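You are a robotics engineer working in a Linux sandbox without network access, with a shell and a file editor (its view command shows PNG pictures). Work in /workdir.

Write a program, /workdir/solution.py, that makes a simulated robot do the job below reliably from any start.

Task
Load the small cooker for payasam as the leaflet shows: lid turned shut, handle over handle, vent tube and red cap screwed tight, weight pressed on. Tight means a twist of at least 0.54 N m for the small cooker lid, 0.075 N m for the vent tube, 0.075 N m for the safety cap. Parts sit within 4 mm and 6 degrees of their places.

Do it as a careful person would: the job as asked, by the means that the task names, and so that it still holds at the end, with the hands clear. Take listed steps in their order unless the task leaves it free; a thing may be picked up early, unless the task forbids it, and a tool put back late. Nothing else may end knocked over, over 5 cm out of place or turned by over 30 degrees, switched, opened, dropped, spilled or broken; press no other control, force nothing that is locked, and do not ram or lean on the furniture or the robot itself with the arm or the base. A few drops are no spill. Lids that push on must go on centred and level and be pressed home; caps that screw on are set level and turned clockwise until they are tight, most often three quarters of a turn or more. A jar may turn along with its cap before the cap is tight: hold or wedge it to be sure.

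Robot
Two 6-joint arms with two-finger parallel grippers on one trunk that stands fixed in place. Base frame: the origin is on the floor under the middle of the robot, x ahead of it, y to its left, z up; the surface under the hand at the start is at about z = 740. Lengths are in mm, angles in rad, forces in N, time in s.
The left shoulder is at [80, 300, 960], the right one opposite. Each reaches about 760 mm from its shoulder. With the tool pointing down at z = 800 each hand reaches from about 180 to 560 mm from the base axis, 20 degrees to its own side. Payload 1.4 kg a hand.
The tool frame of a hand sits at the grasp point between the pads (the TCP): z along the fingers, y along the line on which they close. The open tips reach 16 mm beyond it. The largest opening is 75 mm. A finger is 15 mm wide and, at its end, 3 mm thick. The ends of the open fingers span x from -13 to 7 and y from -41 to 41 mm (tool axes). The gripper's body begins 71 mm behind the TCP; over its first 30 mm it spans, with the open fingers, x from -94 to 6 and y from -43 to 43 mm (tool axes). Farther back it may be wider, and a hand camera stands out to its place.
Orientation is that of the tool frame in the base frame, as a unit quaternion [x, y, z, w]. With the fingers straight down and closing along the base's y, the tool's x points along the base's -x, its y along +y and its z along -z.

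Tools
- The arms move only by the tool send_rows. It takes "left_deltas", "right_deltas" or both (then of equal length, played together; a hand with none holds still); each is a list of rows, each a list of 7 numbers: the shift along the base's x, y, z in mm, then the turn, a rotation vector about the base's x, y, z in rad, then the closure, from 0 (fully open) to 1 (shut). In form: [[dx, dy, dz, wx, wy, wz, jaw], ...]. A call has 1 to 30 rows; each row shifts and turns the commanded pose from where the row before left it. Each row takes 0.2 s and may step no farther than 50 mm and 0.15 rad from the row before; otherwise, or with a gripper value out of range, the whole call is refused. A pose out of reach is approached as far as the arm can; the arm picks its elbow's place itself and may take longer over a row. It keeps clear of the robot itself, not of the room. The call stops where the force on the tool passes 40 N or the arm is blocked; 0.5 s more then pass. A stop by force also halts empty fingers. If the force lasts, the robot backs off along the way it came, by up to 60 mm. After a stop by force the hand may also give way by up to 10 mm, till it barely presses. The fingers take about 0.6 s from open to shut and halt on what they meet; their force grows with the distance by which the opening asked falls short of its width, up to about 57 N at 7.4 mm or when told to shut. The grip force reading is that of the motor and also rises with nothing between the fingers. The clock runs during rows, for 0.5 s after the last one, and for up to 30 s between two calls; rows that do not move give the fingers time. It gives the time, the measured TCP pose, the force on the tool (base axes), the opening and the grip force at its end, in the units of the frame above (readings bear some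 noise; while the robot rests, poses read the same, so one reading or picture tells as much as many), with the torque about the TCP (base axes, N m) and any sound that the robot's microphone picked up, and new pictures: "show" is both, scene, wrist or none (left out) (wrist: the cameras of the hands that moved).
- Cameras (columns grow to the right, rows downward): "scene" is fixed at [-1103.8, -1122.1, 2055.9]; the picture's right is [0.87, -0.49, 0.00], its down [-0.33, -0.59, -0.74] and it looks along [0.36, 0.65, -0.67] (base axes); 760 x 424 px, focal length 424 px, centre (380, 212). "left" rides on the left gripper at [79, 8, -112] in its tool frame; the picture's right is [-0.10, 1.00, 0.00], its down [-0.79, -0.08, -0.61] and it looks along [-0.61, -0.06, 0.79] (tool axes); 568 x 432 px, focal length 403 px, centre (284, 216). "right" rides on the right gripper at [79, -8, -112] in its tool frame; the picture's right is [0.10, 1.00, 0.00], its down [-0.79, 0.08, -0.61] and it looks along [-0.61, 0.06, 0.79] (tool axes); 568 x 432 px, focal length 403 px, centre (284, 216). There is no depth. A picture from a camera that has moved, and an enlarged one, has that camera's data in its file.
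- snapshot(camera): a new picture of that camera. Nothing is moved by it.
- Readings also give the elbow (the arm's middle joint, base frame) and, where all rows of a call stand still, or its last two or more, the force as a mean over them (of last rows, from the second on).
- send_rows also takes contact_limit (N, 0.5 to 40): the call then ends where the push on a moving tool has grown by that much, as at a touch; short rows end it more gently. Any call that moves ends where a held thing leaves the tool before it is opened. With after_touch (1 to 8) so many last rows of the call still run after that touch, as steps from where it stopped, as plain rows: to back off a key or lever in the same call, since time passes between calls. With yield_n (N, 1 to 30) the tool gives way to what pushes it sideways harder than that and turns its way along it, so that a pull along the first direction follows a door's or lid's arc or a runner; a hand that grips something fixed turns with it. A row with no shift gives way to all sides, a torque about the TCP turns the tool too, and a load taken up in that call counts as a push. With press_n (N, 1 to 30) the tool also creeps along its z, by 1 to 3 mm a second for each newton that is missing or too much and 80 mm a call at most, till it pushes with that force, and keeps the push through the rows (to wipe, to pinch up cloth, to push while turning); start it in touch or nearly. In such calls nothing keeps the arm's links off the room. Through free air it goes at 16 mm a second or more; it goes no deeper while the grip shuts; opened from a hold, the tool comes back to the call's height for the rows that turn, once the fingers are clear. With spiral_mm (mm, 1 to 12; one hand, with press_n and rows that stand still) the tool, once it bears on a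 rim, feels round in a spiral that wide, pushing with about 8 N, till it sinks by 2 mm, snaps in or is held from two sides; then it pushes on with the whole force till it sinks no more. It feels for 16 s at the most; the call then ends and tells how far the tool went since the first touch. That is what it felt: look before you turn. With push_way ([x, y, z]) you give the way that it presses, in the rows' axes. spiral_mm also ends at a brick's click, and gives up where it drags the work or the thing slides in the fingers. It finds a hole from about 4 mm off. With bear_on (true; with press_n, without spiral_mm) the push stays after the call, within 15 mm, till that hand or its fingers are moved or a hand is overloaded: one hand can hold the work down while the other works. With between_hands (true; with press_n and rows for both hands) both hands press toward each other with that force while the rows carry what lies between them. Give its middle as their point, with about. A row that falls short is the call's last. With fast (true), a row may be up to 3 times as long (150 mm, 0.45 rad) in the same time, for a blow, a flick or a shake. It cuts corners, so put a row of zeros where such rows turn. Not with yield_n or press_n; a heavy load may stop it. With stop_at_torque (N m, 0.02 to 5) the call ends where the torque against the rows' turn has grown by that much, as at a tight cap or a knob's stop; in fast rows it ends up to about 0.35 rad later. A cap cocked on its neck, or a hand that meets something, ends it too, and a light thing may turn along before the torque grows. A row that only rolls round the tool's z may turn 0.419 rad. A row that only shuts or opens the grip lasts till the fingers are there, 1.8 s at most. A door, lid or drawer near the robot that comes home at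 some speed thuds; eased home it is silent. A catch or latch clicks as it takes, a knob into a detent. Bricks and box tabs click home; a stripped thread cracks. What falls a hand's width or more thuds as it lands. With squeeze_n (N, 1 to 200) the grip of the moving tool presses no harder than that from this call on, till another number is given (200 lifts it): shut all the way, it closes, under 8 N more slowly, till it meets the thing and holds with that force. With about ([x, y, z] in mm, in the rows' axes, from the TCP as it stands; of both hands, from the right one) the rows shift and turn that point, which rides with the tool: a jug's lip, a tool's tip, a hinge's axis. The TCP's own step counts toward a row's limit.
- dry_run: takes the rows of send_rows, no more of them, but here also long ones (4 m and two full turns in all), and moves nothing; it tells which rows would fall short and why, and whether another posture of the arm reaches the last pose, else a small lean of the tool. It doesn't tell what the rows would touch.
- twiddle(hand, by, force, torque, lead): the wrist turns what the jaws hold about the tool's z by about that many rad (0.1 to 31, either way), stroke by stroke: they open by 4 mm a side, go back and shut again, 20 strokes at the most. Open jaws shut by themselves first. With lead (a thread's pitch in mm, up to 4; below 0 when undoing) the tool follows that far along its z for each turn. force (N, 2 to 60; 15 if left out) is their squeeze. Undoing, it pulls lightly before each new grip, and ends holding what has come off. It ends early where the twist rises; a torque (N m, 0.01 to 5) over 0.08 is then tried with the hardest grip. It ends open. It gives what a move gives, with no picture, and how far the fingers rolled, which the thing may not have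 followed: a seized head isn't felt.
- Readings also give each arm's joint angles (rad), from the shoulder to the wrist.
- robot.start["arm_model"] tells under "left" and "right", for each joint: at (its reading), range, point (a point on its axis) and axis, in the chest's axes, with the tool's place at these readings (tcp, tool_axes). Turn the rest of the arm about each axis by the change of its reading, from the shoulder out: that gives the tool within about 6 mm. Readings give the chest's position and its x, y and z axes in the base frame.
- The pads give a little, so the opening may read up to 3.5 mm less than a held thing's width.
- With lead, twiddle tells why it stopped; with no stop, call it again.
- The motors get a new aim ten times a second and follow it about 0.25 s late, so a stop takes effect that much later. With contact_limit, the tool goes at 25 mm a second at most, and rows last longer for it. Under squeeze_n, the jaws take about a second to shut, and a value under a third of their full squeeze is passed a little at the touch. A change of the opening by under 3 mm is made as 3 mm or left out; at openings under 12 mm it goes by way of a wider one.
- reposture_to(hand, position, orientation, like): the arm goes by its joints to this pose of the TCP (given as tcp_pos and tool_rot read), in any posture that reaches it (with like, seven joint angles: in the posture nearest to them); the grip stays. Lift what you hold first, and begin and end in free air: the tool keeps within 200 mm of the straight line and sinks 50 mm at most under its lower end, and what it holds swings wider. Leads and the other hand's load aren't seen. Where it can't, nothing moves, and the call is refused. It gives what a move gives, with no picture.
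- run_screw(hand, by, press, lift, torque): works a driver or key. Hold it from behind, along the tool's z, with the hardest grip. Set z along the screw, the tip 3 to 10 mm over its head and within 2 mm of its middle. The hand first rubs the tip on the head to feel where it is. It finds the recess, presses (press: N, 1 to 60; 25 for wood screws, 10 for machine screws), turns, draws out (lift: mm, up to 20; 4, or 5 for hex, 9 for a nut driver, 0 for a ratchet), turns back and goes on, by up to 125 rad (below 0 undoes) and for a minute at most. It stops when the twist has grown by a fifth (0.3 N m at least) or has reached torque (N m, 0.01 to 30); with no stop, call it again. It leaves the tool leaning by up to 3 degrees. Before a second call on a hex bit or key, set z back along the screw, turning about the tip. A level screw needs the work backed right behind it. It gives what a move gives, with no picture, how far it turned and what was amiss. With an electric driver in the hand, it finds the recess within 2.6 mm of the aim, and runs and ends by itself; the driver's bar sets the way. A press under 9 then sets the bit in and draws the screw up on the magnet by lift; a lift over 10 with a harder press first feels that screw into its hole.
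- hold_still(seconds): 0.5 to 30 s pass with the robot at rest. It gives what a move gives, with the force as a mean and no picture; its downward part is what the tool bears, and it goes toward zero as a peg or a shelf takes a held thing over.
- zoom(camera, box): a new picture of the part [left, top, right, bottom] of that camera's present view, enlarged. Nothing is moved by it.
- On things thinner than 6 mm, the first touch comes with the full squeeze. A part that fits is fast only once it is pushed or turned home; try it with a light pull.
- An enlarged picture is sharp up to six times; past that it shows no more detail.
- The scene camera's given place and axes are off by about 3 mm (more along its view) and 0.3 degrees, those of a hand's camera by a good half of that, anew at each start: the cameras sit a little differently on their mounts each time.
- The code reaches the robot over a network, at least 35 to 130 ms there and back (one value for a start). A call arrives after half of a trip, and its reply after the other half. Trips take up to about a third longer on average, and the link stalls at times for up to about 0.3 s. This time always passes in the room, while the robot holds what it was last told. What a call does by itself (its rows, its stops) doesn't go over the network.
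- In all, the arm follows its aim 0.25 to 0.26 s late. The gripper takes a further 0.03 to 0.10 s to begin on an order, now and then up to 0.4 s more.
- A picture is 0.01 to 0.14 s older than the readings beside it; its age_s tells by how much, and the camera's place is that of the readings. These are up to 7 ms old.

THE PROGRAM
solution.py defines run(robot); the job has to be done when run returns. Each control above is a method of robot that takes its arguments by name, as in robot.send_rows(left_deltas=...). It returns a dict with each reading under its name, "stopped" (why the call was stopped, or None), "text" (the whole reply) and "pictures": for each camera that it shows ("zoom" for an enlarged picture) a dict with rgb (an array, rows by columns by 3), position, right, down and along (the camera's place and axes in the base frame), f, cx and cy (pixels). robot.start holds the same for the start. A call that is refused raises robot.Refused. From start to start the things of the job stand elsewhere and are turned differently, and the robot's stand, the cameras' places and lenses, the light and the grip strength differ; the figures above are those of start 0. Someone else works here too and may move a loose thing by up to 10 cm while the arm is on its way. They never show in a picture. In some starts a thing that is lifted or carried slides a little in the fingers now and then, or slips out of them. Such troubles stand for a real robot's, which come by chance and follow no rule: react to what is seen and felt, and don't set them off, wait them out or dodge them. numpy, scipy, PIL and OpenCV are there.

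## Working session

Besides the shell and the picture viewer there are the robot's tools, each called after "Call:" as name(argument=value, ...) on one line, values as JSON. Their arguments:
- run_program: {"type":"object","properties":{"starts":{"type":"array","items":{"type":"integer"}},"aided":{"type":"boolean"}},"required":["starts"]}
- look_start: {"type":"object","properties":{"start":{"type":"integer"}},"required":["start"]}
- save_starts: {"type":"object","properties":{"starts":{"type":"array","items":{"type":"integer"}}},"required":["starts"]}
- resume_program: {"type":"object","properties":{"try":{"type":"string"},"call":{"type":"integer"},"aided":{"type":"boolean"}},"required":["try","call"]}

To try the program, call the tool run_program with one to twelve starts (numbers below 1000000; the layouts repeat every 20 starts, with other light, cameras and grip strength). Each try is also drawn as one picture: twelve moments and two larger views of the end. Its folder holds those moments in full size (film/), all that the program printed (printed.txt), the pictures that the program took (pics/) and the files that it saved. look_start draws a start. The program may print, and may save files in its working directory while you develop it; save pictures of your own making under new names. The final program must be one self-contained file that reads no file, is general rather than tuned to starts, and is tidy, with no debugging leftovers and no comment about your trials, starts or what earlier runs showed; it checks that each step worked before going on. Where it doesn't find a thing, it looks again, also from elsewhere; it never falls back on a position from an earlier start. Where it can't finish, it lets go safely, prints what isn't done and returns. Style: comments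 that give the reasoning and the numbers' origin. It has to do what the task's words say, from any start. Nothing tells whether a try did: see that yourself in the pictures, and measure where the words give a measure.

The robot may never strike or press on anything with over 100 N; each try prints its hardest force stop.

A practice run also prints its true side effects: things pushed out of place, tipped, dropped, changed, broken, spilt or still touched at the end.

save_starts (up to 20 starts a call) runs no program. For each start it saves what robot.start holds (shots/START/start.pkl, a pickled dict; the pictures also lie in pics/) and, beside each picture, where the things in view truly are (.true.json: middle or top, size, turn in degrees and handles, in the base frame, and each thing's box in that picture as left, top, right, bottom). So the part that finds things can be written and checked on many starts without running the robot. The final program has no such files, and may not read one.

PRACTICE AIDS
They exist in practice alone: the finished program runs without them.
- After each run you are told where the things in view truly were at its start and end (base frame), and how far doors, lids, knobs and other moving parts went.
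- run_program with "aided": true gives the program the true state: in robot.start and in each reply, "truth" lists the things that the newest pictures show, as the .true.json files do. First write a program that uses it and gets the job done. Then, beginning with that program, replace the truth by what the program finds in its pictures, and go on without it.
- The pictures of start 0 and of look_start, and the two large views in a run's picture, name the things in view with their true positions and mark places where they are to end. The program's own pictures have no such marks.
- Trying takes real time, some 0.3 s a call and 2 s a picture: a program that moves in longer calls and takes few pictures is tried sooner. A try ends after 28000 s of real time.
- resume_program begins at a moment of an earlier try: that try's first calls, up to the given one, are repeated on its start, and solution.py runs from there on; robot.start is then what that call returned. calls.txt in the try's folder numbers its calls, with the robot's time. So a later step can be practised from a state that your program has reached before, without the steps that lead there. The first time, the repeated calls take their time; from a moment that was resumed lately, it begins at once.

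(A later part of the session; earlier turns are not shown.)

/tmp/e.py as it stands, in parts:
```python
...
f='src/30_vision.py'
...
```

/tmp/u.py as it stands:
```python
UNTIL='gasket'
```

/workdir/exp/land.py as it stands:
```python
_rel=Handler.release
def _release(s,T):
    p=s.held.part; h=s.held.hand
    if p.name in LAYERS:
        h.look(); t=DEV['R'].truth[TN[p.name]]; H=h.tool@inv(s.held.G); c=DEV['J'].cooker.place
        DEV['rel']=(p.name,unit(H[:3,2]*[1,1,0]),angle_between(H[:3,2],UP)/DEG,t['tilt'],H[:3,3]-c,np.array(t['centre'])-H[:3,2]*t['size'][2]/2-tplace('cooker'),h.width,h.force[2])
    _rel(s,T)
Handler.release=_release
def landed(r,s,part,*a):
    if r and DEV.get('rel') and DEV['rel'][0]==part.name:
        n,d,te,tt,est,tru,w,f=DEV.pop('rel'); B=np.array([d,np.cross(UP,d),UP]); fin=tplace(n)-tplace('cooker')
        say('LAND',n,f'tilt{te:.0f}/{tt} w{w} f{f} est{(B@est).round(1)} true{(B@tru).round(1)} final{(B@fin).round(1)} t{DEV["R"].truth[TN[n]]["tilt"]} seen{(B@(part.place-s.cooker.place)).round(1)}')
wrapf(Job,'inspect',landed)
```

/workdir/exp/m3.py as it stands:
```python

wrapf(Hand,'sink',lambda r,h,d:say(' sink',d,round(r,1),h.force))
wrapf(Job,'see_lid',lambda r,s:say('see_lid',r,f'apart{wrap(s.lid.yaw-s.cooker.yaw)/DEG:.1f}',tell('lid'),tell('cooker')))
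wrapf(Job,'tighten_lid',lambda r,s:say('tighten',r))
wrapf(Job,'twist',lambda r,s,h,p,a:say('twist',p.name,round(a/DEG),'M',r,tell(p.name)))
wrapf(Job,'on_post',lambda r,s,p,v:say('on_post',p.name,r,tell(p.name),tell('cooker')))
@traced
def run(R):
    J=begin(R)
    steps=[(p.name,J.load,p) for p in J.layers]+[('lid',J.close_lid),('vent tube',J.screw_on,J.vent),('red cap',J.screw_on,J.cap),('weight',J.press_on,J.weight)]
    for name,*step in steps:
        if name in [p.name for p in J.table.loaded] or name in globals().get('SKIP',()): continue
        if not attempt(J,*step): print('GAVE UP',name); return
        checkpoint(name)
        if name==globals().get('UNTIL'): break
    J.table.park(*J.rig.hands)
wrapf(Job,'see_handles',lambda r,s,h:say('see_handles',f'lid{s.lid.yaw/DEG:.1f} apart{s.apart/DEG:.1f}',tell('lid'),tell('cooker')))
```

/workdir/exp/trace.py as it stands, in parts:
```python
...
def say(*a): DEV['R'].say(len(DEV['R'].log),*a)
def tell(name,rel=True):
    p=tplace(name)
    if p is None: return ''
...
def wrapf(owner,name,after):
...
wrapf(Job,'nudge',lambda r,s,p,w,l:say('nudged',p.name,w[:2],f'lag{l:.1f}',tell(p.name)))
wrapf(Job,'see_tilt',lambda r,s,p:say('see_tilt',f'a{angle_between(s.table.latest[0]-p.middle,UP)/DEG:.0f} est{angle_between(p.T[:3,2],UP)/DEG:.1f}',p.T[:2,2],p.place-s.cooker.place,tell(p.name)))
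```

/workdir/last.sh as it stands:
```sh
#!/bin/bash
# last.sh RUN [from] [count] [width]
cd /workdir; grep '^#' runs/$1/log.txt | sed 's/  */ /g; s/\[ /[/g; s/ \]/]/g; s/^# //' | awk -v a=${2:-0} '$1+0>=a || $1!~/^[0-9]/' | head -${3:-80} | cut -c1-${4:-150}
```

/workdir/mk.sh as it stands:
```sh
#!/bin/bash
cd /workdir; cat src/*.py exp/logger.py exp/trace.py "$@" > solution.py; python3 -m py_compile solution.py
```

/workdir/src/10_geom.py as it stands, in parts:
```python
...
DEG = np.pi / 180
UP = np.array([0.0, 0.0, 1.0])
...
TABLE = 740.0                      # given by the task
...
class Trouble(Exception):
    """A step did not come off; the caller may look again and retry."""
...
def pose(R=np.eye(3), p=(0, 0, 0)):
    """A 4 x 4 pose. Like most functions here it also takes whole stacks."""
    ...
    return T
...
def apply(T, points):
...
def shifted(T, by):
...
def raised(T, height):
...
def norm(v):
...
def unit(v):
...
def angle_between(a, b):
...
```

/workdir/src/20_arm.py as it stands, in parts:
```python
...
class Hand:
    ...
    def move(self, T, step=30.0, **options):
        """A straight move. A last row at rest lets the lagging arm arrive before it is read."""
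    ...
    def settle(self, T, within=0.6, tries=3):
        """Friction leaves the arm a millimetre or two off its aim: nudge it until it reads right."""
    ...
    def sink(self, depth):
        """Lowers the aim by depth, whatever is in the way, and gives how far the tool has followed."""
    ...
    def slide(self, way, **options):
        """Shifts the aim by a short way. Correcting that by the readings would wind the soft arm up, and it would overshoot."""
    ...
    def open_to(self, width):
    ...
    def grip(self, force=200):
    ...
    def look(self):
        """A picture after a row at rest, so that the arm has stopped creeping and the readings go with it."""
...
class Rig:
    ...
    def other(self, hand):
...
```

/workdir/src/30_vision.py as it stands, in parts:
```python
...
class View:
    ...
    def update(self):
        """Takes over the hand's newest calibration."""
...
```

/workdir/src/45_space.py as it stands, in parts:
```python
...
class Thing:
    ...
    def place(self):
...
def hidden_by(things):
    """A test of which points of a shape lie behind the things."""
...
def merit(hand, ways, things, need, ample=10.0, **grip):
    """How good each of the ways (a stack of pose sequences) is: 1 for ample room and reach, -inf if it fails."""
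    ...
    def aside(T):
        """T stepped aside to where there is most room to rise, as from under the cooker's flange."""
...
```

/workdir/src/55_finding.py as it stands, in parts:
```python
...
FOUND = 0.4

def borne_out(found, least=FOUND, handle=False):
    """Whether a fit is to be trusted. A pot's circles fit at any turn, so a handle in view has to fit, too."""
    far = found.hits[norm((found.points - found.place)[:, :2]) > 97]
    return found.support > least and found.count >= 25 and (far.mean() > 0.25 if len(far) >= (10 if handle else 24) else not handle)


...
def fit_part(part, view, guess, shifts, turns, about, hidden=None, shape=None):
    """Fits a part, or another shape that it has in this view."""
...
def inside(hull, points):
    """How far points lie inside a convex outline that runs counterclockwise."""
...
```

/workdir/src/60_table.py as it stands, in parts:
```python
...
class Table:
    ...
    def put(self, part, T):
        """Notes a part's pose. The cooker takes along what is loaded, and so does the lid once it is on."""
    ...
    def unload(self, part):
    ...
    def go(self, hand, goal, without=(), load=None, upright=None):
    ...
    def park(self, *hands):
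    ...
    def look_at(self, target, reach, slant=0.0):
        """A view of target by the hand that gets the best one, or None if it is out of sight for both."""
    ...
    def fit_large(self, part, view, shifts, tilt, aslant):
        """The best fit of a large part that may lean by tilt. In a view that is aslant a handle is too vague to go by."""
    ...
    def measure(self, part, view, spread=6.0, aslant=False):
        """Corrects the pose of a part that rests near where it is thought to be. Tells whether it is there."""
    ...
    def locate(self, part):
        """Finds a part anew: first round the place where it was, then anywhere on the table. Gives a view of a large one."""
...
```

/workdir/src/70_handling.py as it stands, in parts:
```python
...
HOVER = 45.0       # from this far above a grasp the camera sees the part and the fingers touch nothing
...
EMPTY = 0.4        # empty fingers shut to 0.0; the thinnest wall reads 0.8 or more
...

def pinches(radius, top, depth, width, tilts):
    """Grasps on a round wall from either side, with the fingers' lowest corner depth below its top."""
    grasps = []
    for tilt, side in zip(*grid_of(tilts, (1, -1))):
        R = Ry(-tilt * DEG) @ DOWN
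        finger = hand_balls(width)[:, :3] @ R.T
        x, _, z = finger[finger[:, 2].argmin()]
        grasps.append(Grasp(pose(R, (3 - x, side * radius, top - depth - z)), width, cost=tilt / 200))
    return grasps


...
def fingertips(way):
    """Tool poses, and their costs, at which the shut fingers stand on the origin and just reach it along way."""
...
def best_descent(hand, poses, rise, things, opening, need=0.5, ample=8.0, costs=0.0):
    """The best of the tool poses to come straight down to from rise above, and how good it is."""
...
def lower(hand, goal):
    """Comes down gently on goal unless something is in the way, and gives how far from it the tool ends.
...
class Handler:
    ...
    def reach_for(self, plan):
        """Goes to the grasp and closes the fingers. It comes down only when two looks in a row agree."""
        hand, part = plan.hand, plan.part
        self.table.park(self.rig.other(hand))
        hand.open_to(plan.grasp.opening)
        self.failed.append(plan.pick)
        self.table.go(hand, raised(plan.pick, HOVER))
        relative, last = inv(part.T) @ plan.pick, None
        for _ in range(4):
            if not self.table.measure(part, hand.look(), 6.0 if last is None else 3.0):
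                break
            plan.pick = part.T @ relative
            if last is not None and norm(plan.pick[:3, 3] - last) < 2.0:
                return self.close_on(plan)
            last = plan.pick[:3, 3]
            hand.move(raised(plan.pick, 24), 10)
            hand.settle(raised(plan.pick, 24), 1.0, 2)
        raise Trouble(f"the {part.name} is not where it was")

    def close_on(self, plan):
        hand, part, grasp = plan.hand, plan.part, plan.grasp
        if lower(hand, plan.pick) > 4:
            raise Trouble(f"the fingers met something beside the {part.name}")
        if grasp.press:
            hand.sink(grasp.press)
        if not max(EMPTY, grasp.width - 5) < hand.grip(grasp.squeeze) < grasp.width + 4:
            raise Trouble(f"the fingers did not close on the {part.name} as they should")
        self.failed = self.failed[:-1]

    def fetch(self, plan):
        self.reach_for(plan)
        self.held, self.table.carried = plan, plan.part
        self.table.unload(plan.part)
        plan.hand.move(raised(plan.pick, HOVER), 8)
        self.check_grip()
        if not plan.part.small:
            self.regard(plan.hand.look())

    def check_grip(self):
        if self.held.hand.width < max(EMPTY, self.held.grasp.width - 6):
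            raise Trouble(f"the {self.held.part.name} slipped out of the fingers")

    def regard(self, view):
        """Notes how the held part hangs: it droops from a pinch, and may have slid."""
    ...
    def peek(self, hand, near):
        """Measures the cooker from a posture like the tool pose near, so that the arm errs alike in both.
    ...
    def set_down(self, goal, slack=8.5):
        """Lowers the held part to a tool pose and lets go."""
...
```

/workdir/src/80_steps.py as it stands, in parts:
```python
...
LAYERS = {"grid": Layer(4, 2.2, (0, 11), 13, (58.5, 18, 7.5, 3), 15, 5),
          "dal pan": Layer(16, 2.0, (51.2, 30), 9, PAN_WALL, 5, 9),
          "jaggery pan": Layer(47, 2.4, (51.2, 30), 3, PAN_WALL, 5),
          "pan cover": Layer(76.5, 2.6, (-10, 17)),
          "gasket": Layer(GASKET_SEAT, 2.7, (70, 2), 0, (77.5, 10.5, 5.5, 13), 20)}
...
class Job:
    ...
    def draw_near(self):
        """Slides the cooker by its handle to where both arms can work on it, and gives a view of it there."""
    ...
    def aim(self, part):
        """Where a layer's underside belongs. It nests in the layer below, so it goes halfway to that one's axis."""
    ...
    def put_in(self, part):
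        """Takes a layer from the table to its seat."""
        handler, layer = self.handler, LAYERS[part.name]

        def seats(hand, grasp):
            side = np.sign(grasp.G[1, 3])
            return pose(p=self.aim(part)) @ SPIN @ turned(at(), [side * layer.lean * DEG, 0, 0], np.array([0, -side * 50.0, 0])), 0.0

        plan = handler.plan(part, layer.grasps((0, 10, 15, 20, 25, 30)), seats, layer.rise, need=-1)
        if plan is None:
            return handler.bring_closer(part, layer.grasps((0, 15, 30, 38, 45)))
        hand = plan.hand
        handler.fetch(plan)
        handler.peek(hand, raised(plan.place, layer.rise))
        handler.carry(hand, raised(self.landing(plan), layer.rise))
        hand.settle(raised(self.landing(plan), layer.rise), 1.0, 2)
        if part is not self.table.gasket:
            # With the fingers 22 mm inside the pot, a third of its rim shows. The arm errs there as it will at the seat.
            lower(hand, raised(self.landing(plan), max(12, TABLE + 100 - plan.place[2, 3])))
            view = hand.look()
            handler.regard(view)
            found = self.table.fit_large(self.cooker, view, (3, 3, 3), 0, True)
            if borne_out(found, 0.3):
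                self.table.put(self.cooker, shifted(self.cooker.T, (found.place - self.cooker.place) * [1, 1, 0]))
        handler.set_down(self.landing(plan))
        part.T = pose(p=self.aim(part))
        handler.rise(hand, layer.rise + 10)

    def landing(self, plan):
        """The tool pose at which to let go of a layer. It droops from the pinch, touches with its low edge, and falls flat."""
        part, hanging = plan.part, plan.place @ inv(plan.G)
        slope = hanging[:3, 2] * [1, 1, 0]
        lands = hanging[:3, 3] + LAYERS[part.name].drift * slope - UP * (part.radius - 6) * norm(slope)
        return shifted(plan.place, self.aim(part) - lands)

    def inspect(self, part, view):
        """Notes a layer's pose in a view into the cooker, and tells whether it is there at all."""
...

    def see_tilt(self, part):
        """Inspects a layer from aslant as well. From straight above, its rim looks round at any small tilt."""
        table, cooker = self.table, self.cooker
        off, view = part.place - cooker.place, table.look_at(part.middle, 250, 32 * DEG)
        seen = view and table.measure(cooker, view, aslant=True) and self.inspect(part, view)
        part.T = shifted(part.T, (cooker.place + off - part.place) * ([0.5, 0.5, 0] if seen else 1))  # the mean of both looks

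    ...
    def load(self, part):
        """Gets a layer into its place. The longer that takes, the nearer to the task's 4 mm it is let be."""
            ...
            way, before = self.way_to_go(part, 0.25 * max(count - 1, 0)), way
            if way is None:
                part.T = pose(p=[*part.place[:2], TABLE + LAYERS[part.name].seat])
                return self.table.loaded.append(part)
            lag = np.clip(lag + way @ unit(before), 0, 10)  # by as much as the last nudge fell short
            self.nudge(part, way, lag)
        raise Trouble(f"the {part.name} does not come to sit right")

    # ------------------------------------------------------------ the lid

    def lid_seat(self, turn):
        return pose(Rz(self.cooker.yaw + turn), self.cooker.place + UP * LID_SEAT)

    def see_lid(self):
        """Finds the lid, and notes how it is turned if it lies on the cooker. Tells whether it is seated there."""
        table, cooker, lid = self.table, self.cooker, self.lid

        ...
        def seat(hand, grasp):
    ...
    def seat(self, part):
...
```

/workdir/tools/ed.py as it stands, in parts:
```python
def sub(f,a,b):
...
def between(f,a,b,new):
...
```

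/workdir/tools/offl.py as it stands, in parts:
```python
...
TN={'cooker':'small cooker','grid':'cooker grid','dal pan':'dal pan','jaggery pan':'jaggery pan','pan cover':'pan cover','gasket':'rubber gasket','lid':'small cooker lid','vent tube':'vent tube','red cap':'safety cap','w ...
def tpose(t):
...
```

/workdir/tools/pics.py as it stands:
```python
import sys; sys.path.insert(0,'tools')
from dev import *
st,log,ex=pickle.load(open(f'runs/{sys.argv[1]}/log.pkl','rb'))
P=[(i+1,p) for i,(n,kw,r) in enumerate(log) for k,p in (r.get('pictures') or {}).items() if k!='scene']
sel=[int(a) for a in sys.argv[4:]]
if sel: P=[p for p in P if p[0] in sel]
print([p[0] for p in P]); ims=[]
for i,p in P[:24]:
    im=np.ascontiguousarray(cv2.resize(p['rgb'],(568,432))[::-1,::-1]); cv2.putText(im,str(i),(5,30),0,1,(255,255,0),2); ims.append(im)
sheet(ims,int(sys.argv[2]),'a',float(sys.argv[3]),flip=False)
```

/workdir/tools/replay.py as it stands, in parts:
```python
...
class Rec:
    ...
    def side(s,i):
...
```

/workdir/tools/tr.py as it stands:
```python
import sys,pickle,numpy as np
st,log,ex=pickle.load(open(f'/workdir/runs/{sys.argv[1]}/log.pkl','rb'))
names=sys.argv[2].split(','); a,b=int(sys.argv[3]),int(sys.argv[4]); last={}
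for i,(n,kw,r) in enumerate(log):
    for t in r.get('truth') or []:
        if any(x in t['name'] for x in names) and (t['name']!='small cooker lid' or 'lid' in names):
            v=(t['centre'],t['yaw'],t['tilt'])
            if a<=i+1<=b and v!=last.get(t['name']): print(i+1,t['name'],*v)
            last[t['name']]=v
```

```bash
cd /workdir && cat tools/offl.py | head -40; cat > /tmp/d.py <<'EOF'
import sys; sys.path.insert(0,'/workdir/tools')
from offl import *
import glob,os
np.set_printoptions(precision=1,suppress=True)
R={}
for run in sorted(os.listdir('/workdir/runs')):
    if run[:3] not in sys.argv[1:]: continue
    st,log,ex=pickle.load(open(f'/workdir/runs/{run}/log.pkl','rb')); cur={}; truths=[]
    for n,kw,r in [(0,0,st)]+log:
        cur.update({t['name']:t for t in r.get('truth') or []}); truths.append(dict(cur))
    F=ex['fits']
    for k,(call,n,T,g,cam,s) in enumerate(F):
        if n!='body': continue
        prev=[f for f in F[:k] if f[0]==call and f[1] in('grid','dal pan','jaggery pan','pan cover')]
        if not prev or cam[2,3]>985: continue
        best=max(prev,key=lambda f:f[5]); name=best[1]; t=truths[call][TN[name]]; C=tpose(truths[call]['small cooker'])[:3,3]
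        if t['centre'][2]>880: continue
        h=t['size'][2]/2; tr=np.array(t['centre'])-C
        x=unit(cam[:3,2]*[1,1,0]); B=np.array([x,np.cross(UP,x),UP])
        a=B@(apply(best[3],UP*h)-g[:3,3]-tr); b=B@(apply(best[2],UP*h)-T[:3,3]-tr); c=B@(apply(best[3],UP*h)-T[:3,3]-tr)
        R.setdefault(name,[]).append((a,b,c)); print(run[9:],name[:4],f's{best[5]:.2f}/{s:.2f}','peek',a,'both',b,'cooker only',c)
for n,v in R.items(): print(n,*np.mean(v,0),'sd',*np.std(v,0))
EOF
python3 /tmp/d.py 054 055 | sort -k2,2 | cut -c1-130
```

```text
import sys; sys.path.insert(0,'/workdir/tools')
from dev import *
exec(open('/workdir/exp/truths.py').read(),globals())
TN={'cooker':'small cooker','grid':'cooker grid','dal pan':'dal pan','jaggery pan':'jaggery pan','pan cover':'pan cover','gasket':'rubber gasket','lid':'small cooker lid','vent tube':'vent tube','red cap':'safety cap','weight':'whistle weight'}
def tpose(t):
    c=np.array(t['centre'],float); y=t['yaw']*DEG
    if t['tilt']>45: return pose(Rz(y)@Ry(np.pi/2),c)@at(0,0,-t['size'][2]/2)
    return pose(Rz(y),c-{'small cooker':42.7,'small cooker lid':48}.get(t['name'],0)*heading(y)-UP*t['size'][2]/2)
def offjob(n):
    st=pickle.load(open(f'/workdir/shots/{n}/start.pkl','rb')); J=Job(FakeRobot(st)); t=J.table
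    d={x['name']:x for x in LAYOUTS[n]}
    for p in t.parts:
        if TN[p.name] in d: p.T=tpose(d[TN[p.name]])
    tr=sorted([x for x in LAYOUTS[n] if x['name']=='green tray'],key=lambda x:-x['centre'][1])
    t.trays=np.array([[*x['centre'][:2],x['yaw']*DEG+np.pi/2] for x in tr])
    t.furniture=[Thing("tray", TRAY_SOLIDS, pose(Rz(yaw), (x, y, TABLE))) for x, y, yaw in t.trays]
    x0=t.trays[1][0]-185; t.top=np.array([[x0,t.trays[1][1]-250],[x0+700,t.trays[1][1]-250],[x0+700,t.trays[0][1]+250],[x0,t.trays[0][1]+250]])
    if 'cooker leaflet' in d:
        l=d['cooker leaflet']; t.leaflet=Thing('leaflet',[Box((0,60),(-210,210),(0,328))],pose(Rz(l['yaw']*DEG+np.pi/2),[*l['centre'][:2],740])@at(-96)@pose(Ry(36*DEG)))
    return J
grid [ 0.2  0.3 -0.1] [ 0.3 -0.   0.2] [ 0.3 -0.   0.2] sd [1.3 1.2 0.7] [1.  0.6 0.8] [1.  0.6 0.8]
pan cover [ 0.5  0.5 -0.7] [ 0.2  0.1 -0.4] [ 0.   0.1 -0.7] sd [0.7 0.6 0.9] [0.4 0.5 0.3] [0.4 0.5 0.3]
140 dal  s0.66/0.48 peek [-0.9  0.2  1.5] both [-2.3  1.8  1.5] cooker only [-1.8  1.9  1.6]
141 dal  s0.52/0.40 peek [-0.9  2.4 -0.1] both [-0.7  1.   1.1] cooker only [-0.6  1.1  1.1]
142 dal  s0.59/0.42 peek [-2.6  0.6 -1.3] both [-2.7  1.1  0.2] cooker only [-2.3  1.2  0.3]
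143 dal  s0.53/0.41 peek [1.4 0.6 0. ] both [-1.4 -1.7  1.3] cooker only [-2.1 -0.2  1.7]
144 dal  s0.56/0.42 peek [-1.1 -3.6  0.1] both [-0.3  1.4  0.9] cooker only [-0.2  1.   0.3]
145 dal  s0.48/0.39 peek [ 1.1 -1.9 -1.7] both [ 3.5  1.7 -0.2] cooker only [ 1.6  0.  -0.6]
146 dal  s0.57/0.48 peek [-0.4  3.9 -1.4] both [-0.4  0.1  0.2] cooker only [ 0.3 -0.1 -0.6]
147 dal  s0.56/0.38 peek [ 1.2 -0.2 -1.2] both [-0.5  0.9  0.4] cooker only [-0.4  0.5 -0.1]
156 dal  s0.65/0.40 peek [-1.3  2.9  0.3] both [-0.7  0.3  0.3] cooker only [-0.1  0.2 -0.1]
157 dal  s0.58/0.60 peek [ 0.4 -0.1  1.1] both [-2.1 -1.1  0.7] cooker only [-1.6 -1.   0.8]
140 grid s0.96/0.53 peek [ 0.1 -0.1  0.2] both [0.4 0.8 0.1] cooker only [0.3 0.8 0.3]
141 grid s0.90/0.46 peek [1.3 1.1 0.1] both [ 2.1 -0.5 -0.7] cooker only [ 2.  -0.4 -0.6]
142 grid s0.96/0.53 peek [-1.6  1.5 -0.4] both [ 0.6 -0.7  0.2] cooker only [ 0.6 -0.7  0.2]
143 grid s0.87/0.43 peek [ 0.9 -1.   0.7] both [-0.9 -0.8  1.3] cooker only [-1.1 -0.8  1.5]
144 grid s0.84/0.48 peek [ 0.7  0.2 -0.3] both [-0.5  0.6  0.6] cooker only [-0.1  0.5  0.3]
145 grid s0.96/0.41 peek [-0.9 -2.4 -0.3] both [ 0.3  0.3 -0.2] cooker only [ 0.3  0.3 -0.3]
146 grid s0.91/0.44 peek [ 2.8  0.4 -1.2] both [ 1.7  0.8 -0.9] cooker only [ 2.   0.8 -1.1]
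147 grid s0.96/0.61 peek [-1.4  1.7  0.1] both [-0.1 -0.6 -0.2] cooker only [ 0.1 -0.6 -0.3]
156 grid s0.96/0.52 peek [-0.4  1.8 -0.9] both [ 0.2  0.5 -0. ] cooker only [0.  0.4 0.1]
157 grid s0.93/0.49 peek [ 0.8 -0.2  1.3] both [-0.9 -0.4  1.5] cooker only [-0.8 -0.5  1.4]
140 jagg s0.70/0.50 peek [1.4 0.2 0.3] both [ 0.5  0.1 -0.1] cooker only [ 0.7  0.3 -0. ]
141 jagg s0.70/0.65 peek [-0.  -0.7 -1.6] both [ 0.1  0.3 -0.2] cooker only [ 0.1  0.2 -0.4]
142 jagg s0.89/0.59 peek [ 1.5 -2.5 -1. ] both [-0.5  0.1  0.1] cooker only [-0.1  0.3 -0.2]
143 jagg s0.67/0.55 peek [ 3.  -0.  -0.2] both [-0.3 -0.4 -0.2] cooker only [ 0.4 -0.6 -0.6]
144 jagg s0.84/0.33 peek [ 0.4  3.7 -0.2] both [-1.9  1.3  2.1] cooker only [-1.5  1.6  1.7]
145 jagg s0.53/0.62 peek [ 1.6  1.8 -0.6] both [-1.   0.7  0.8] cooker only [-0.1  0.1 -0.2]
146 jagg s0.60/0.49 peek [-1.2 -1.8 -0.3] both [-2.5  0.4  1.3] cooker only [-1.5  0.7  0.1]
147 jagg s0.81/0.51 peek [ 0.8 -3.3  0.1] both [-0.6 -0.4  0.9] cooker only [0.1 0.3 0.3]
156 jagg s0.69/0.42 peek [-0.9 -0.3  0. ] both [-2.7  0.2  2.2] cooker only [-1.9  0.4  1.4]
157 jagg s0.76/0.44 peek [ 0.7  1.4 -0.9] both [ 0.6 -1.3 -0.6] cooker only [ 0.9 -1.3 -0.7]
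140 pan  s0.83/0.46 peek [ 0.1  1.1 -0.7] both [-0.2  0.4 -0.2] cooker only [-0.5  0.4 -0.6]
141 pan  s0.75/0.55 peek [-0.7  0.8 -2.4] both [-0.6  0.1 -0.6] cooker only [-0.7  0.1 -0.9]
142 pan  s0.76/0.43 peek [-0.1  1.3 -1. ] both [0.5 0.2 0. ] cooker only [ 0.2  0.2 -0.3]
143 pan  s0.83/0.53 peek [1.1 0.9 0.4] both [ 0.1 -0.6 -0.1] cooker only [ 0.1 -0.6 -0.4]
144 pan  s0.83/0.60 peek [ 1.4  0.4 -1.1] both [ 1.   0.4 -0.6] cooker only [ 0.7  0.4 -0.9]
145 pan  s0.84/0.49 peek [ 0.6 -0.  -0.8] both [ 0.3  0.8 -0.9] cooker only [ 0.   0.6 -1. ]
146 pan  s0.80/0.48 peek [ 0.3  0.9 -1.3] both [ 0.2  0.  -0.9] cooker only [ 0.1 -0.  -1. ]
147 pan  s0.91/0.65 peek [ 0.5 -0.2 -1. ] both [ 0.4 -0.6 -0.7] cooker only [ 0.4 -0.7 -1. ]
156 pan  s0.83/0.50 peek [ 0.3  0.3 -0.5] both [ 0.4 -0.5 -0.4] cooker only [ 0.2 -0.6 -0.6]
157 pan  s0.87/0.45 peek [ 1.6 -0.7  1.2] both [0.1 0.8 0.2] cooker only [-0.3  0.7 -0.2]
dal pan [-0.3  0.5 -0.3] [-0.8  0.6  0.6] [-0.7  0.5  0.4] sd [1.2 2.1 1. ] [1.6 1.1 0.5] [1.2 0.8 0.8]
jaggery pan [ 0.7 -0.1 -0.4] [-0.8  0.1  0.6] [-0.3  0.2  0.1] sd [1.2 2.  0.6] [1.1 0.7 0.9] [0.9 0.7 0.8]
```

```bash
cd /workdir && ./last.sh 055_start143 140 45 150 | awk '$1<250'; grep -h "fit nudge dal" runs/05[0-5]*/log.txt | sed 's/  */ /g; s/\[ /[/g' | awk '{print $8,$9}' | sort | tr '\n' ';'
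```

```text
140 lower 1.1 [0.4 0.1 -0.6]
146 fit fit_large cooker r s0.83 n195 d[-1.28 0.23 0.24] tilt0.0 err[2.27 -3.31 0.24]
146 fit inspect dal pan r s0.75 n167 d[-2.97 -2.28 2.12] tilt1.1 err[2. -4.04 1.12]
146 fit inspect dal pan r s0.75 n167 d[-3.23 -2.91 2.17] tilt2.3 err[1.75 -4.67 1.17]
146 inspect dal pan True [-2.97 -2.28 18.12] TRUE[-2.71 -1.55 17.] y96 t1
146 LAND dal pan tilt10/9 w3.1 f-0.7 est[-0.8 -0.8 22.9] true[-1. -3.2 23.3] final[1. -3. 17.] t1 seen[1.7 -3.4 18.1]
154 fit nudge dal pan l s0.35 n24 d[2.86 1.42 -2.44] tilt1.1 err[4.86 -2.63 -1.32]
154 TROUBLE the dal pan is not where it was
161 fit fit_large cooker r s0.75 n206 d[0.08 0.34 -0.42] tilt0.0 err[2.34 -2.97 -0.42]
161 fit inspect dal pan r s0.70 n127 d[-3.19 -2.26 1.52] tilt0.8 err[1.86 -3.68 0.52]
161 fit inspect dal pan r s0.72 n131 d[-3.52 -2.49 2.13] tilt0.9 err[1.53 -3.91 1.13]
161 inspect dal pan True [-3.19 -2.26 17.52] TRUE[-2.71 -1.55 17.] y96 t1
168 fit nudge dal pan l s0.42 n27 d[4.22 2.12 -1.44] tilt0.8 err[6.08 -1.56 -0.91]
171 lower 0.9 [-0.4 1.6 0.7]
173 nudged dal pan [3.72 1.52] lag1.5 TRUE[-0.71 -0.55 16.] y95 t0
178 fit fit_large cooker r s0.71 n201 d[-0.08 0.04 -0.06] tilt0.0 err[2.27 -2.93 -0.06]
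178 fit inspect dal pan r s0.73 n136 d[-1.6 -1.62 1.38] tilt0.8 err[1.38 -4. 1.38]
178 fit inspect dal pan r s0.74 n138 d[-1.92 -1.82 1.91] tilt0.7 err[1.05 -4.2 1.91]
178 inspect dal pan True [-1.6 -1.62 17.38] TRUE[-0.71 -0.55 16.] y95 t0
186 fit nudge dal pan l s0.43 n24 d[4.62 2.12 -1.58] tilt0.8 err[5.99 -1.88 -0.2]
186 TROUBLE the dal pan is not where it was
227 large cooker s0.60 err[3.78 0.89 -1.87]
227 large dal pan None
227 large jaggery pan s0.58 err[4.92 2.56 -1.68]
227 large pan cover s0.88 err[1.05 2.53 0.68]
227 large gasket s0.83 err[4.58 -1.5 -0.54]
227 large lid s0.70 err[3.04 0.62 -0.05]
231 small vent tube
231 small weight s0.77 n150 tilt90 err [5.2 0.48 1.68]
235 small vent tube s0.52 n121 tilt92 err [6. 1.08 3.71]
239 small red cap s0.43 n44 tilt2 err [5.03 -0.49 3.31]
243 fit fit_large cooker r s0.74 n168 d[-1.74 -4.7 -0.17] tilt0.0 err[2.04 -3.81 -0.17]
243 fit inspect dal pan r s0.61 n109 d[-1.35 -1.24 1.83] tilt0.7 err[1.4 -4.5 1.83]
243 fit inspect dal pan r s0.63 n112 d[-0.73 -2.09 2.58] tilt2.4 err[2.02 -5.35 2.58]
243 inspect dal pan True [-1.35 -1.24 17.83] TRUE[-0.71 -0.55 16.] y95 t0
243 CHECKPOINT dal pan
246 fit fit_large cooker r s0.76 n174 d[0.68 -0.6 0.42] tilt0.0 err[2.72 -4.41 0.42]
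246 fit inspect jaggery pan r s0.35 n61 d[4.45 8.58 2.86] tilt0.2 err[-156.12 197.73 45.86]
246 fit inspect jaggery pan r s0.60 n112 d[0.79 -1.9 -26.94] tilt4.7 err[-159.78 187.24 16.06]
246 inspect jaggery pan False
s0.35 n24;s0.36 n41;s0.40 n45;s0.41 n39;s0.42 n27;s0.43 n24;s0.46 n43;s0.50 n51;s0.52 n48;s0.54 n50;s0.55 n36;s0.58 n66;s0.59 n59;s0.59 n75;s0.61 n65;s0.63 n66;s0.65 n73;s0.65 n79;s0.66 n73;s0.66 n83;s0.67 n70;s0.71 n62;s0.71 n63;s0.71 n70;s0.73 n75;s0.73 n83;s0.74 n73;s0.74 n78;s0.75 n79;s0.76 n84;s0.81 n85;s0.82 n89;s0.82 n89;s0.85 n70;s0.87 n79;s0.88 n72;
```

```bash
cd /workdir && python3 tools/pics.py 055_start143 3 0.7 154 169 186
```

```text
[154, 186]
```

View /workdir/pics/a.png

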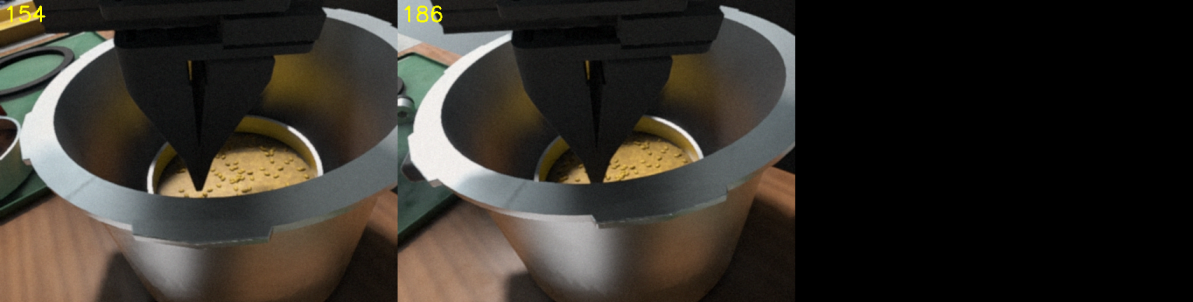

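```bash
cd /workdir && python3 - <<'EOF'
import sys; sys.path.insert(0,'tools')
from ed import *
f='src/55_finding.py'
sub(f,'''def borne_out(found, least=FOUND, handle=False):''','''def borne_out(found, least=FOUND, handle=False, points=25):''')
sub(f,'''found.count >= 25 and (far''','''found.count >= points and (far''')
f='src/70_handling.py'
sub(f,'''def pinches(radius, top, depth, width, tilts):
    """Grasps on a round wall from either side, with the fingers' lowest corner depth below its top."""''','''def pinches(radius, top, depth, width, tilts, spare=21, lean=0):
    """Grasps on a round wall from either side, with the fingers' lowest corner depth below its top. The hand may lean inward."""''')
sub(f,'''(3 - x, side * radius, top - depth - z)), width, cost=tilt / 200))''','''(3 - x, side * radius, top - depth - z)), width, spare, cost=tilt / 200, skew=(side * lean * DEG, 0, 0)))''')
between(f,'''    def close_on(self, plan):''','''    def check_grip''','''    def close_on(self, plan):
        hand, part, grasp = plan.hand, plan.part, plan.grasp
        if lower(hand, plan.pick) > 4:
            raise Trouble(f"the fingers met something beside the {part.name}")
        if grasp.press:
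            hand.sink(grasp.press)
        if not max(EMPTY, grasp.width - 5) < hand.grip(grasp.squeeze) < grasp.width + 4:
            raise Trouble(f"the fingers did not close on the {part.name} as they should")
        self.failed = [T for T in self.failed if T is not plan.tried]

    def lift(self, plan, height):
        """Lifts the part that the fingers have closed on."""
        self.held, self.table.carried = plan, plan.part
        self.table.unload(plan.part)
        plan.hand.move(raised(plan.pick, height), 8)
        self.check_grip()
        if not plan.part.small:
            self.regard(plan.hand.look())

    def fetch(self, plan):
        self.reach_for(plan)
        self.lift(plan, HOVER)

''')
sub(f,'''        self.failed = [T for T in self.failed if T is not plan.tried]
''','')
sub(f,'''                return self.close_on(plan)
''','''                self.close_on(plan)
                return self.failed.pop()
''')
sub(f,'''                self.close_on(plan)
                return self.failed.pop()
''','''                self.close_on(plan)
                self.failed.pop()
                return
''')
f='src/80_steps.py'
between(f,'''        hand.settle(raised(self.landing(plan), layer.rise), 1.0, 2)
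''','''    def landing(self''','''        hand.settle(raised(self.landing(plan), layer.rise), 1.0, 2)
        self.set_in(plan)

    def set_in(self, plan):
        """Lowers a layer that hangs over its seat, and lets go of it."""
        table, cooker, hand, part = self.table, self.cooker, plan.hand, plan.part
        if part is not table.gasket:
            # With the hand 22 mm inside the pot, a third of the rim shows, and the arm errs as it will at the seat.
            lower(hand, raised(self.landing(plan), max(12, TABLE + 100 - plan.place[2, 3])))
            view = hand.look()
            part.T = view.tool @ inv(plan.G)
            found = table.fit_large(cooker, view, (3, 3, 1), 0, True)
            if borne_out(found, 0.3, points=15):
                table.put(cooker, shifted(cooker.T, (found.place - cooker.place) * [1, 1, 0]))
        self.handler.set_down(self.landing(plan))
        part.T = pose(p=self.aim(part))
        self.handler.rise(hand, LAYERS[part.name].rise + 10)

''')
between(f,'''    def see_tilt(self, part):''','''    # ------------------------------------------------------------ the lid''','''    def rides(self, part, grace):
        """Whether the jaggery pan's foot stands on the dal pan's rim at one side.

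        That tilts it by 3 to 5 degrees, which shows only from aslant. The cautious fit then finds over 2 degrees.
        """
        table, cooker = self.table, self.cooker
        off, view = part.place - cooker.place, table.look_at(part.middle, 250, 32 * DEG)
        seen = view and table.measure(cooker, view, aslant=True) and self.inspect(part, view)
        part.T = shifted(part.T, (cooker.place + off - part.place) * ([0.5, 0.5, 0] if seen else 1))  # the mean of both looks
        return angle_between(part.T[:3, 2], UP) > (1.7 + 0.6 * grace) * DEG

    def sits_right(self, part, grace):
        """Whether a layer is on its seat. One that rides on the rim below is 5 mm higher there, and over 2.3 mm aside."""
        layer, index = LAYERS[part.name], self.layers.index(part)
        off = part.place - self.cooker.place - UP * layer.seat
        nested = not 0 < index < 4 or norm((part.place - self.layers[index - 1].place)[:2]) < 2.5 + grace
        level = angle_between(part.T[:3, 2], UP) < (2.5 + grace) * DEG
        return nested and level and off[2] < 4.5 + grace and norm(off[:2]) < min(3.2, layer.within + grace)

    def dip(self, hand, part, goal, opening):
        """Takes the fingers toward a tool pose at a layer in the pot. Gives that pose as a last look has corrected it."""
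        table, cooker, rise, was = self.table, self.cooker, LAYERS[part.name].rise, self.cooker.place
        table.park(self.rig.other(hand))
        hand.open_to(opening)
        if part.face == "holed":  # down there the camera does not see the grid, and the gripper has little room
            self.handler.peek(hand, raised(goal, rise))
        above = shifted(goal, cooker.place - was + UP * rise)
        table.go(hand, above)
        hand.settle(above, 1.0, 2)
        if part.face != "holed":
            hand.move(raised(goal, 22), 10, contact_limit=18)
            found = fit_part(part, hand.look(), part.T, (3, 3, 2), (0, 0, 0), part.middle, hidden_by([cooker]))
            if not borne_out(found, 0.27, points=15):
                raise Trouble(f"the {part.name} is not where it was")
            table.put(cooker, shifted(cooker.T, (found.place - part.place) * [1, 1, 0]))
        return shifted(goal, cooker.place - was)

    def set_anew(self, part):
        """Lifts a pan off the rim on which it rides, and sets it down again. If pushed, it would drag the other pan along."""
        layer = LAYERS[part.name]
        plan = self.handler.plan(part, pinches(*layer.wall, (0, 10, 20, 30), 10, layer.lean + 2), None, layer.rise, need=-1)
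        if plan is None:
            raise Trouble(f"the {part.name} sits askew and no hand can get at it")
        plan.pick = self.dip(plan.hand, part, plan.pick, plan.grasp.opening)
        self.handler.close_on(plan)
        self.handler.lift(plan, 12)
        self.set_in(plan)

    def nudge(self, part, way, lag):
        """Slides a layer along way with the shut fingers. The soft arm has to aim farther by lag.

        They push at its rim from the inside. They don't get to the grid's rim, so they press on its plate and drag it.
        """
        layer = LAYERS[part.name]
        (radius, height), dragged = layer.push, part.face == "holed"
        poses, costs = fingertips(unit(way))
        poses = shifted(poses, self.aim(part) + radius * unit(way) + UP * height)
        run_up, things, options = 0 if dragged else 8 * unit(way), self.table.things(part), []
        for hand in self.rig.hands:
            for off in (0, 15, 30) if dragged else (0,):
                ends = shifted(poses, poses[:, :3, 0] * [off, off, 0])
                cost = costs + off / 100 - merit(hand, ends[:, None], things, -1, 8, opening=0)
                options.append((*best_descent(hand, shifted(ends, -way - run_up), layer.rise, things, 0, -1, costs=cost), hand))
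        start, good, hand = max(options, key=lambda option: option[1])
        if good == -np.inf:
            raise Trouble(f"the {part.name} sits off its place and no hand can get at it")
        if lower(hand, self.dip(hand, part, start, 0)) > 6:
            raise Trouble(f"the fingers don't get down to the {part.name}")
        hand.slide(run_up + way + lag * unit(way), **(dict(press_n=3, push_way=[0, 0, -1]) if dragged else {}))
        self.handler.rise(hand, layer.rise + 10)

    def load(self, part):
        """Gets a layer into its place. The longer that takes, the nearer to the task's 4 mm it is let be."""
        lag, way = 4.0 if part.face == "holed" else 1.5, np.zeros(3)
        self.table.unload(part)
        for count in range(9):
            grace = 0.25 * max(count - 1, 0)
            if not self.inspect(part, self.draw_near()):
                self.table.locate(part)
                self.put_in(part)
            elif part.face == "brown" and self.rides(part, grace):
                self.set_anew(part)
            elif self.sits_right(part, grace):
                part.T = pose(p=[*part.place[:2], TABLE + LAYERS[part.name].seat])
                return self.table.loaded.append(part)
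            else:
                way, before = (self.aim(part) - part.place) * [1, 1, 0], way
                lag = np.clip(lag + way @ unit(before), 0, 10)  # by as much as the last nudge fell short
                self.nudge(part, way, lag)
        raise Trouble(f"the {part.name} does not come to sit right")

''')
EOF
sed -i "s/wrapf(Job,'see_tilt'/wrapf(Job,'rides'/; s/lambda r,s,p:say('see_tilt',/lambda r,s,p,g:say('see_tilt',r,/" exp/trace.py
cat >> exp/trace.py <<'EOF'
wrapf(Job,'set_anew',lambda r,s,p:say('set_anew',p.name,tell(p.name),tell('dal pan')))
EOF
grep -n "close_on\|\.failed" src/*.py; cat tools/cp.py; grep -n CHECKPOINT runs/055_start144/log.txt
```

```text
src/70_handling.py:126:        self.failed = []       # tool poses at which a grasp has failed
src/70_handling.py:139:                costs = grasp.cost + sum(0.5 * (np.abs((poses - T)[:, :3] * [20, 20, 20, 1]).max((1, 2)) < 8) for T in self.failed)
src/70_handling.py:160:        self.failed.append(plan.pick)
src/70_handling.py:168:                self.close_on(plan)
src/70_handling.py:169:                self.failed.pop()
src/70_handling.py:176:    def close_on(self, plan):
src/80_steps.py:221:        self.handler.close_on(plan)
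# cp.py RUN NAME -> exp/state.py ; prints the call to resume from (relative to that run's own start)
import sys,pickle
st,log,ex=pickle.load(open(f'/workdir/runs/{sys.argv[1]}/log.pkl','rb'))
n,s=ex['cp'][sys.argv[2]]; open('/workdir/exp/state.py','w').write('STATE='+repr(s)+'\n'); print(n)
141:# 121 CHECKPOINT survey
234:# 181 CHECKPOINT grid
299:# 218 CHECKPOINT dal pan
572:# 376 CHECKPOINT jaggery pan
634:# 412 CHECKPOINT pan cover
718:# 462 CHECKPOINT gasket
```

```bash
cd /workdir && python3 tools/cp.py 055_start144 "dal pan"; echo "UNTIL='jaggery pan'" > /tmp/u.py; ./mk.sh exp/state.py exp/land.py /tmp/u.py exp/m3.py; sed -n 250,257p runs/055_start144/calls.txt | cut -c1-120
```

```text
218
250 542.6 s send_rows
251 545.6 s send_rows
252 546.8 s send_rows
253 553.4 s send_rows
254 555.5 s send_rows
255 556.3 s send_rows
256 557.8 s send_rows
257 563.6 s send_rows
```

Call:
resume_program(try="055_start144", call=255, aided=true)

```text
start 144: the program ran to its end; ended at 3533 s after 1484 calls; force stops 0; side effects: none; picture: runs/056_start144/film.png
truly, at the start (base frame, mm): small cooker middle [483.0, -162.0, 801.0], turned 180.0 degrees; cooker grid middle [550.0, 33.0, 753.0], turned 92.0 degrees; dal pan middle [410.0, -365.0, 762.0], turned 90.0 degrees; jaggery pan middle [560.0, -365.0, 762.0], turned 90.0 degrees; pan cover middle [390.0, 29.0, 757.0], turned 92.0 degrees; rubber gasket middle [485.0, -605.0, 749.0], turned 90.0 degrees; small cooker lid middle [464.0, 228.0, 769.0], turned -88.0 degrees; vent tube middle [718.0, -436.0, 750.0], turned 152.0 degrees; safety cap middle [353.0, -445.0, 751.0], turned -99.0 degrees; whistle weight middle [421.0, -466.0, 756.0], turned -176.0 degrees; green tray middle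 [466.0, 171.0, 746.0], turned -88.0 degrees; green tray middle [485.0, -505.0, 746.0], turned -90.0 degrees
truly, at the end (base frame, mm): small cooker middle [348.0, -108.0, 801.0], turned 142.0 degrees; jaggery pan middle [392.0, -131.0, 808.0], turned 82.0 degrees; pan cover middle [390.0, 29.0, 757.0], turned 92.0 degrees; rubber gasket middle [485.0, -605.0, 749.0], turned 90.0 degrees; small cooker lid middle [464.0, 228.0, 769.0], turned -88.0 degrees; vent tube middle [678.0, -402.0, 750.0], turned 60.0 degrees; safety cap middle [353.0, -445.0, 751.0], turned -99.0 degrees; whistle weight middle [421.0, -466.0, 757.0], turned 149.0 degrees; green tray middle [466.0, 171.0, 746.0], turned -88.0 degrees
Trouble: the jaggery pan does not come to sit right.
Trouble: the jaggery pan does not come to sit right.
Trouble: the jaggery pan does not come to sit right.
Trouble: the jaggery pan does not come to sit right.
Trouble: the jaggery pan does not come to sit right.
Trouble: the jaggery pan does not come to sit right.
GAVE UP jaggery pan
```

```bash
cd /workdir && ./last.sh 056_start144 0 62 170 | grep -v "fit inspect\|fit_large cooker"; python3 tools/tr.py 056_start144 "small cooker,cooker grid,dal pan,jaggery pan" 0 60 | cut -c1-200 | head -40
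```

```text
5 inspect jaggery pan True [-0.94 -1.07 49.44] TRUE[-2.18 -2.13 49.] y53 t3
8 fit fit_large body r s0.58 n118 d[0.67 -0.35 0.9] tilt0.0 
8 inspect jaggery pan True [-1.97 -1.42 50.2] TRUE[-2.18 -2.13 49.] y53 t3
8 see_tilt True a33 est2.5 [0.04 0.02] [-1.45 -1.24 50.2] TRUE[-2.18 -2.13 49.] y53 t3
8 plan jaggery pan right 0.61 pick[336. -166. 835.] z[0.06 -0.36 -0.93] place[336. -166. 835.] z[0.06 -0.36 -0.93] w3
13 fit dip jaggery pan r s0.58 n84 d[0. 0.94 -1.] tilt2.5 err[3. 1.78 0.2]
16 lower 1.0 [-0.4 -0.9 0.7]
17 grip 3.0 [-0.9 -0.4 2.5]
19 fit regard jaggery pan r s0.76 n93 d[3.08 -6.19 1.45] tilt6.8 err[0.68 2.26 1.79]
20 lower 1.4 [-1. -1.1 -2.4]
21 fit fit_large body r s0.46 n38 d[0.01 2. 0.43] tilt0.0 
24 lower 1.7 [-1.2 -0.3 2.8]
27 set_anew jaggery pan TRUE[2.82 -1.13 50.] y44 t12 TRUE[2.82 -7.13 16.] y150 t0
31 inspect jaggery pan True [1.94 -2.19 41.62] TRUE[2.82 -1.13 50.] y44 t12
31 LAND jaggery pan tilt6/3 w3.0 f3.2 est[1.4 0. 52.7] true[2.1 0.5 55.1] final[1.5 -2.6 50.] t12 seen[0.2 -2.9 41.6]
34 fit fit_large body r s0.58 n120 d[1.08 0.07 0.26] tilt0.0 
34 inspect jaggery pan True [2.87 2.53 51.17] TRUE[2.82 -1.13 50.] y44 t12
34 see_tilt True a33 est10.6 [-0.01 -0.18] [2.4 0.17 51.17] TRUE[2.82 -1.13 50.] y44 t12
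34 plan jaggery pan right 1.00 pick[374. -94. 842.] z[-0. 0.27 -0.96] place[374. -94. 842.] z[-0. 0.27 -0.96] w3
38 fit dip jaggery pan r s0.52 n73 d[1.61 2.5 -1.66] tilt10.6 err[3.91 4.9 -0.49]
41 lower 1.9 [0.7 1.1 0.1]
42 grip 3.3 [-0.2 -0.4 2.8]
44 fit regard jaggery pan r s0.57 n79 d[2.39 0.35 -0.32] tilt14.3 err[2.64 7.52 1.18]
44 fit regard jaggery pan r s0.59 n81 d[2.6 0.47 -0.4] tilt14.5 err[2.85 7.64 1.11]
44 fit regard jaggery pan r s0.13 n22 d[20.12 2.73 -18.81] tilt21.9 err[20.37 9.89 -17.31]
45 lower 1.3 [1.7 0.5 -2.]
46 fit fit_large body r s0.36 n20 d[0.01 -1.2 -0.57] tilt0.0 
48 lower 0.9 [-0.1 1.3 -0.7]
51 set_anew jaggery pan TRUE[1.82 -2.13 49.] y49 t9 TRUE[4.82 -7.13 16.] y152 t0
54 inspect jaggery pan True [2.67 -2.2 46.64] TRUE[1.82 -2.13 49.] y49 t9
54 LAND jaggery pan tilt15/15 w3.3 f-1.6 est[0.6 0. 58.6] true[-0.4 0.7 57.6] final[2.2 1.8 49.] t9 seen[2.2 2.6 46.6]
57 fit fit_large body r s0.57 n116 d[0.88 -0.65 0.56] tilt0.0 
57 inspect jaggery pan True [0.91 1.54 49.91] TRUE[1.82 -2.13 49.] y49 t9
57 see_tilt True a33 est8.5 [0.08 -0.13] [1.79 -0.33 49.91] TRUE[1.82 -2.13 49.] y49 t9
57 plan jaggery pan right 0.98 pick[337. -126. 837.] z[-0.16 0.16 -0.98] place[337. -126. 837.] z[-0.16 0.16 -0.98] w3
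63 fit dip jaggery pan r s0.66 n92 d[-0.77 2.86 -0.96] tilt8.5 err[1.59 4.54 -0.04]
66 lower 1.0 [-1.3 -0.9 -0.2]
67 grip 3.7 [-1.8 -2.5 1.6]
69 fit regard jaggery pan r s0.71 n96 d[0.53 2.66 -0.27] tilt12.8 err[0.68 4.75 1.11]
70 lower 2.2 [0.6 0.4 -3.5]
71 fit fit_large body r s0.52 n28 d[1.15 -2.3 -0.16] tilt0.0 
73 lower 1.6 [-0.2 0.8 -2.4]
76 set_anew jaggery pan TRUE[0.82 -2.13 50.] y52 t9 TRUE[5.82 -5.13 16.] y153 t0
79 inspect jaggery pan True [2.01 -2.07 47.12] TRUE[0.82 -2.13 50.] y52 t9
1 small cooker [345.0, -111.0, 801.0] 141.0 0
1 cooker grid [376.0, -138.0, 753.0] 13.0 0
1 dal pan [378.0, -138.0, 774.0] 157.0 0
1 jaggery pan [376.0, -140.0, 807.0] 53.0 3
17 cooker grid [381.0, -144.0, 753.0] 7.0 0
17 dal pan [381.0, -146.0, 774.0] 150.0 0
17 jaggery pan [379.0, -147.0, 807.0] 44.0 4
18 dal pan [381.0, -145.0, 774.0] 150.0 0
18 jaggery pan [376.0, -149.0, 812.0] 45.0 7
20 jaggery pan [381.0, -139.0, 822.0] 45.0 6
21 jaggery pan [381.0, -139.0, 822.0] 46.0 6
22 jaggery pan [378.0, -138.0, 818.0] 45.0 7
23 jaggery pan [379.0, -136.0, 815.0] 45.0 6
24 jaggery pan [380.0, -135.0, 813.0] 44.0 3
25 jaggery pan [381.0, -135.0, 813.0] 44.0 3
26 jaggery pan [381.0, -139.0, 808.0] 44.0 12
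42 dal pan [383.0, -145.0, 774.0] 152.0 0
42 jaggery pan [383.0, -138.0, 808.0] 47.0 12
43 jaggery pan [384.0, -137.0, 813.0] 48.0 15
44 jaggery pan [385.0, -137.0, 813.0] 48.0 15
45 jaggery pan [380.0, -140.0, 827.0] 48.0 15
47 jaggery pan [379.0, -141.0, 821.0] 48.0 15
48 jaggery pan [379.0, -142.0, 815.0] 48.0 15
50 jaggery pan [380.0, -140.0, 807.0] 49.0 9
```

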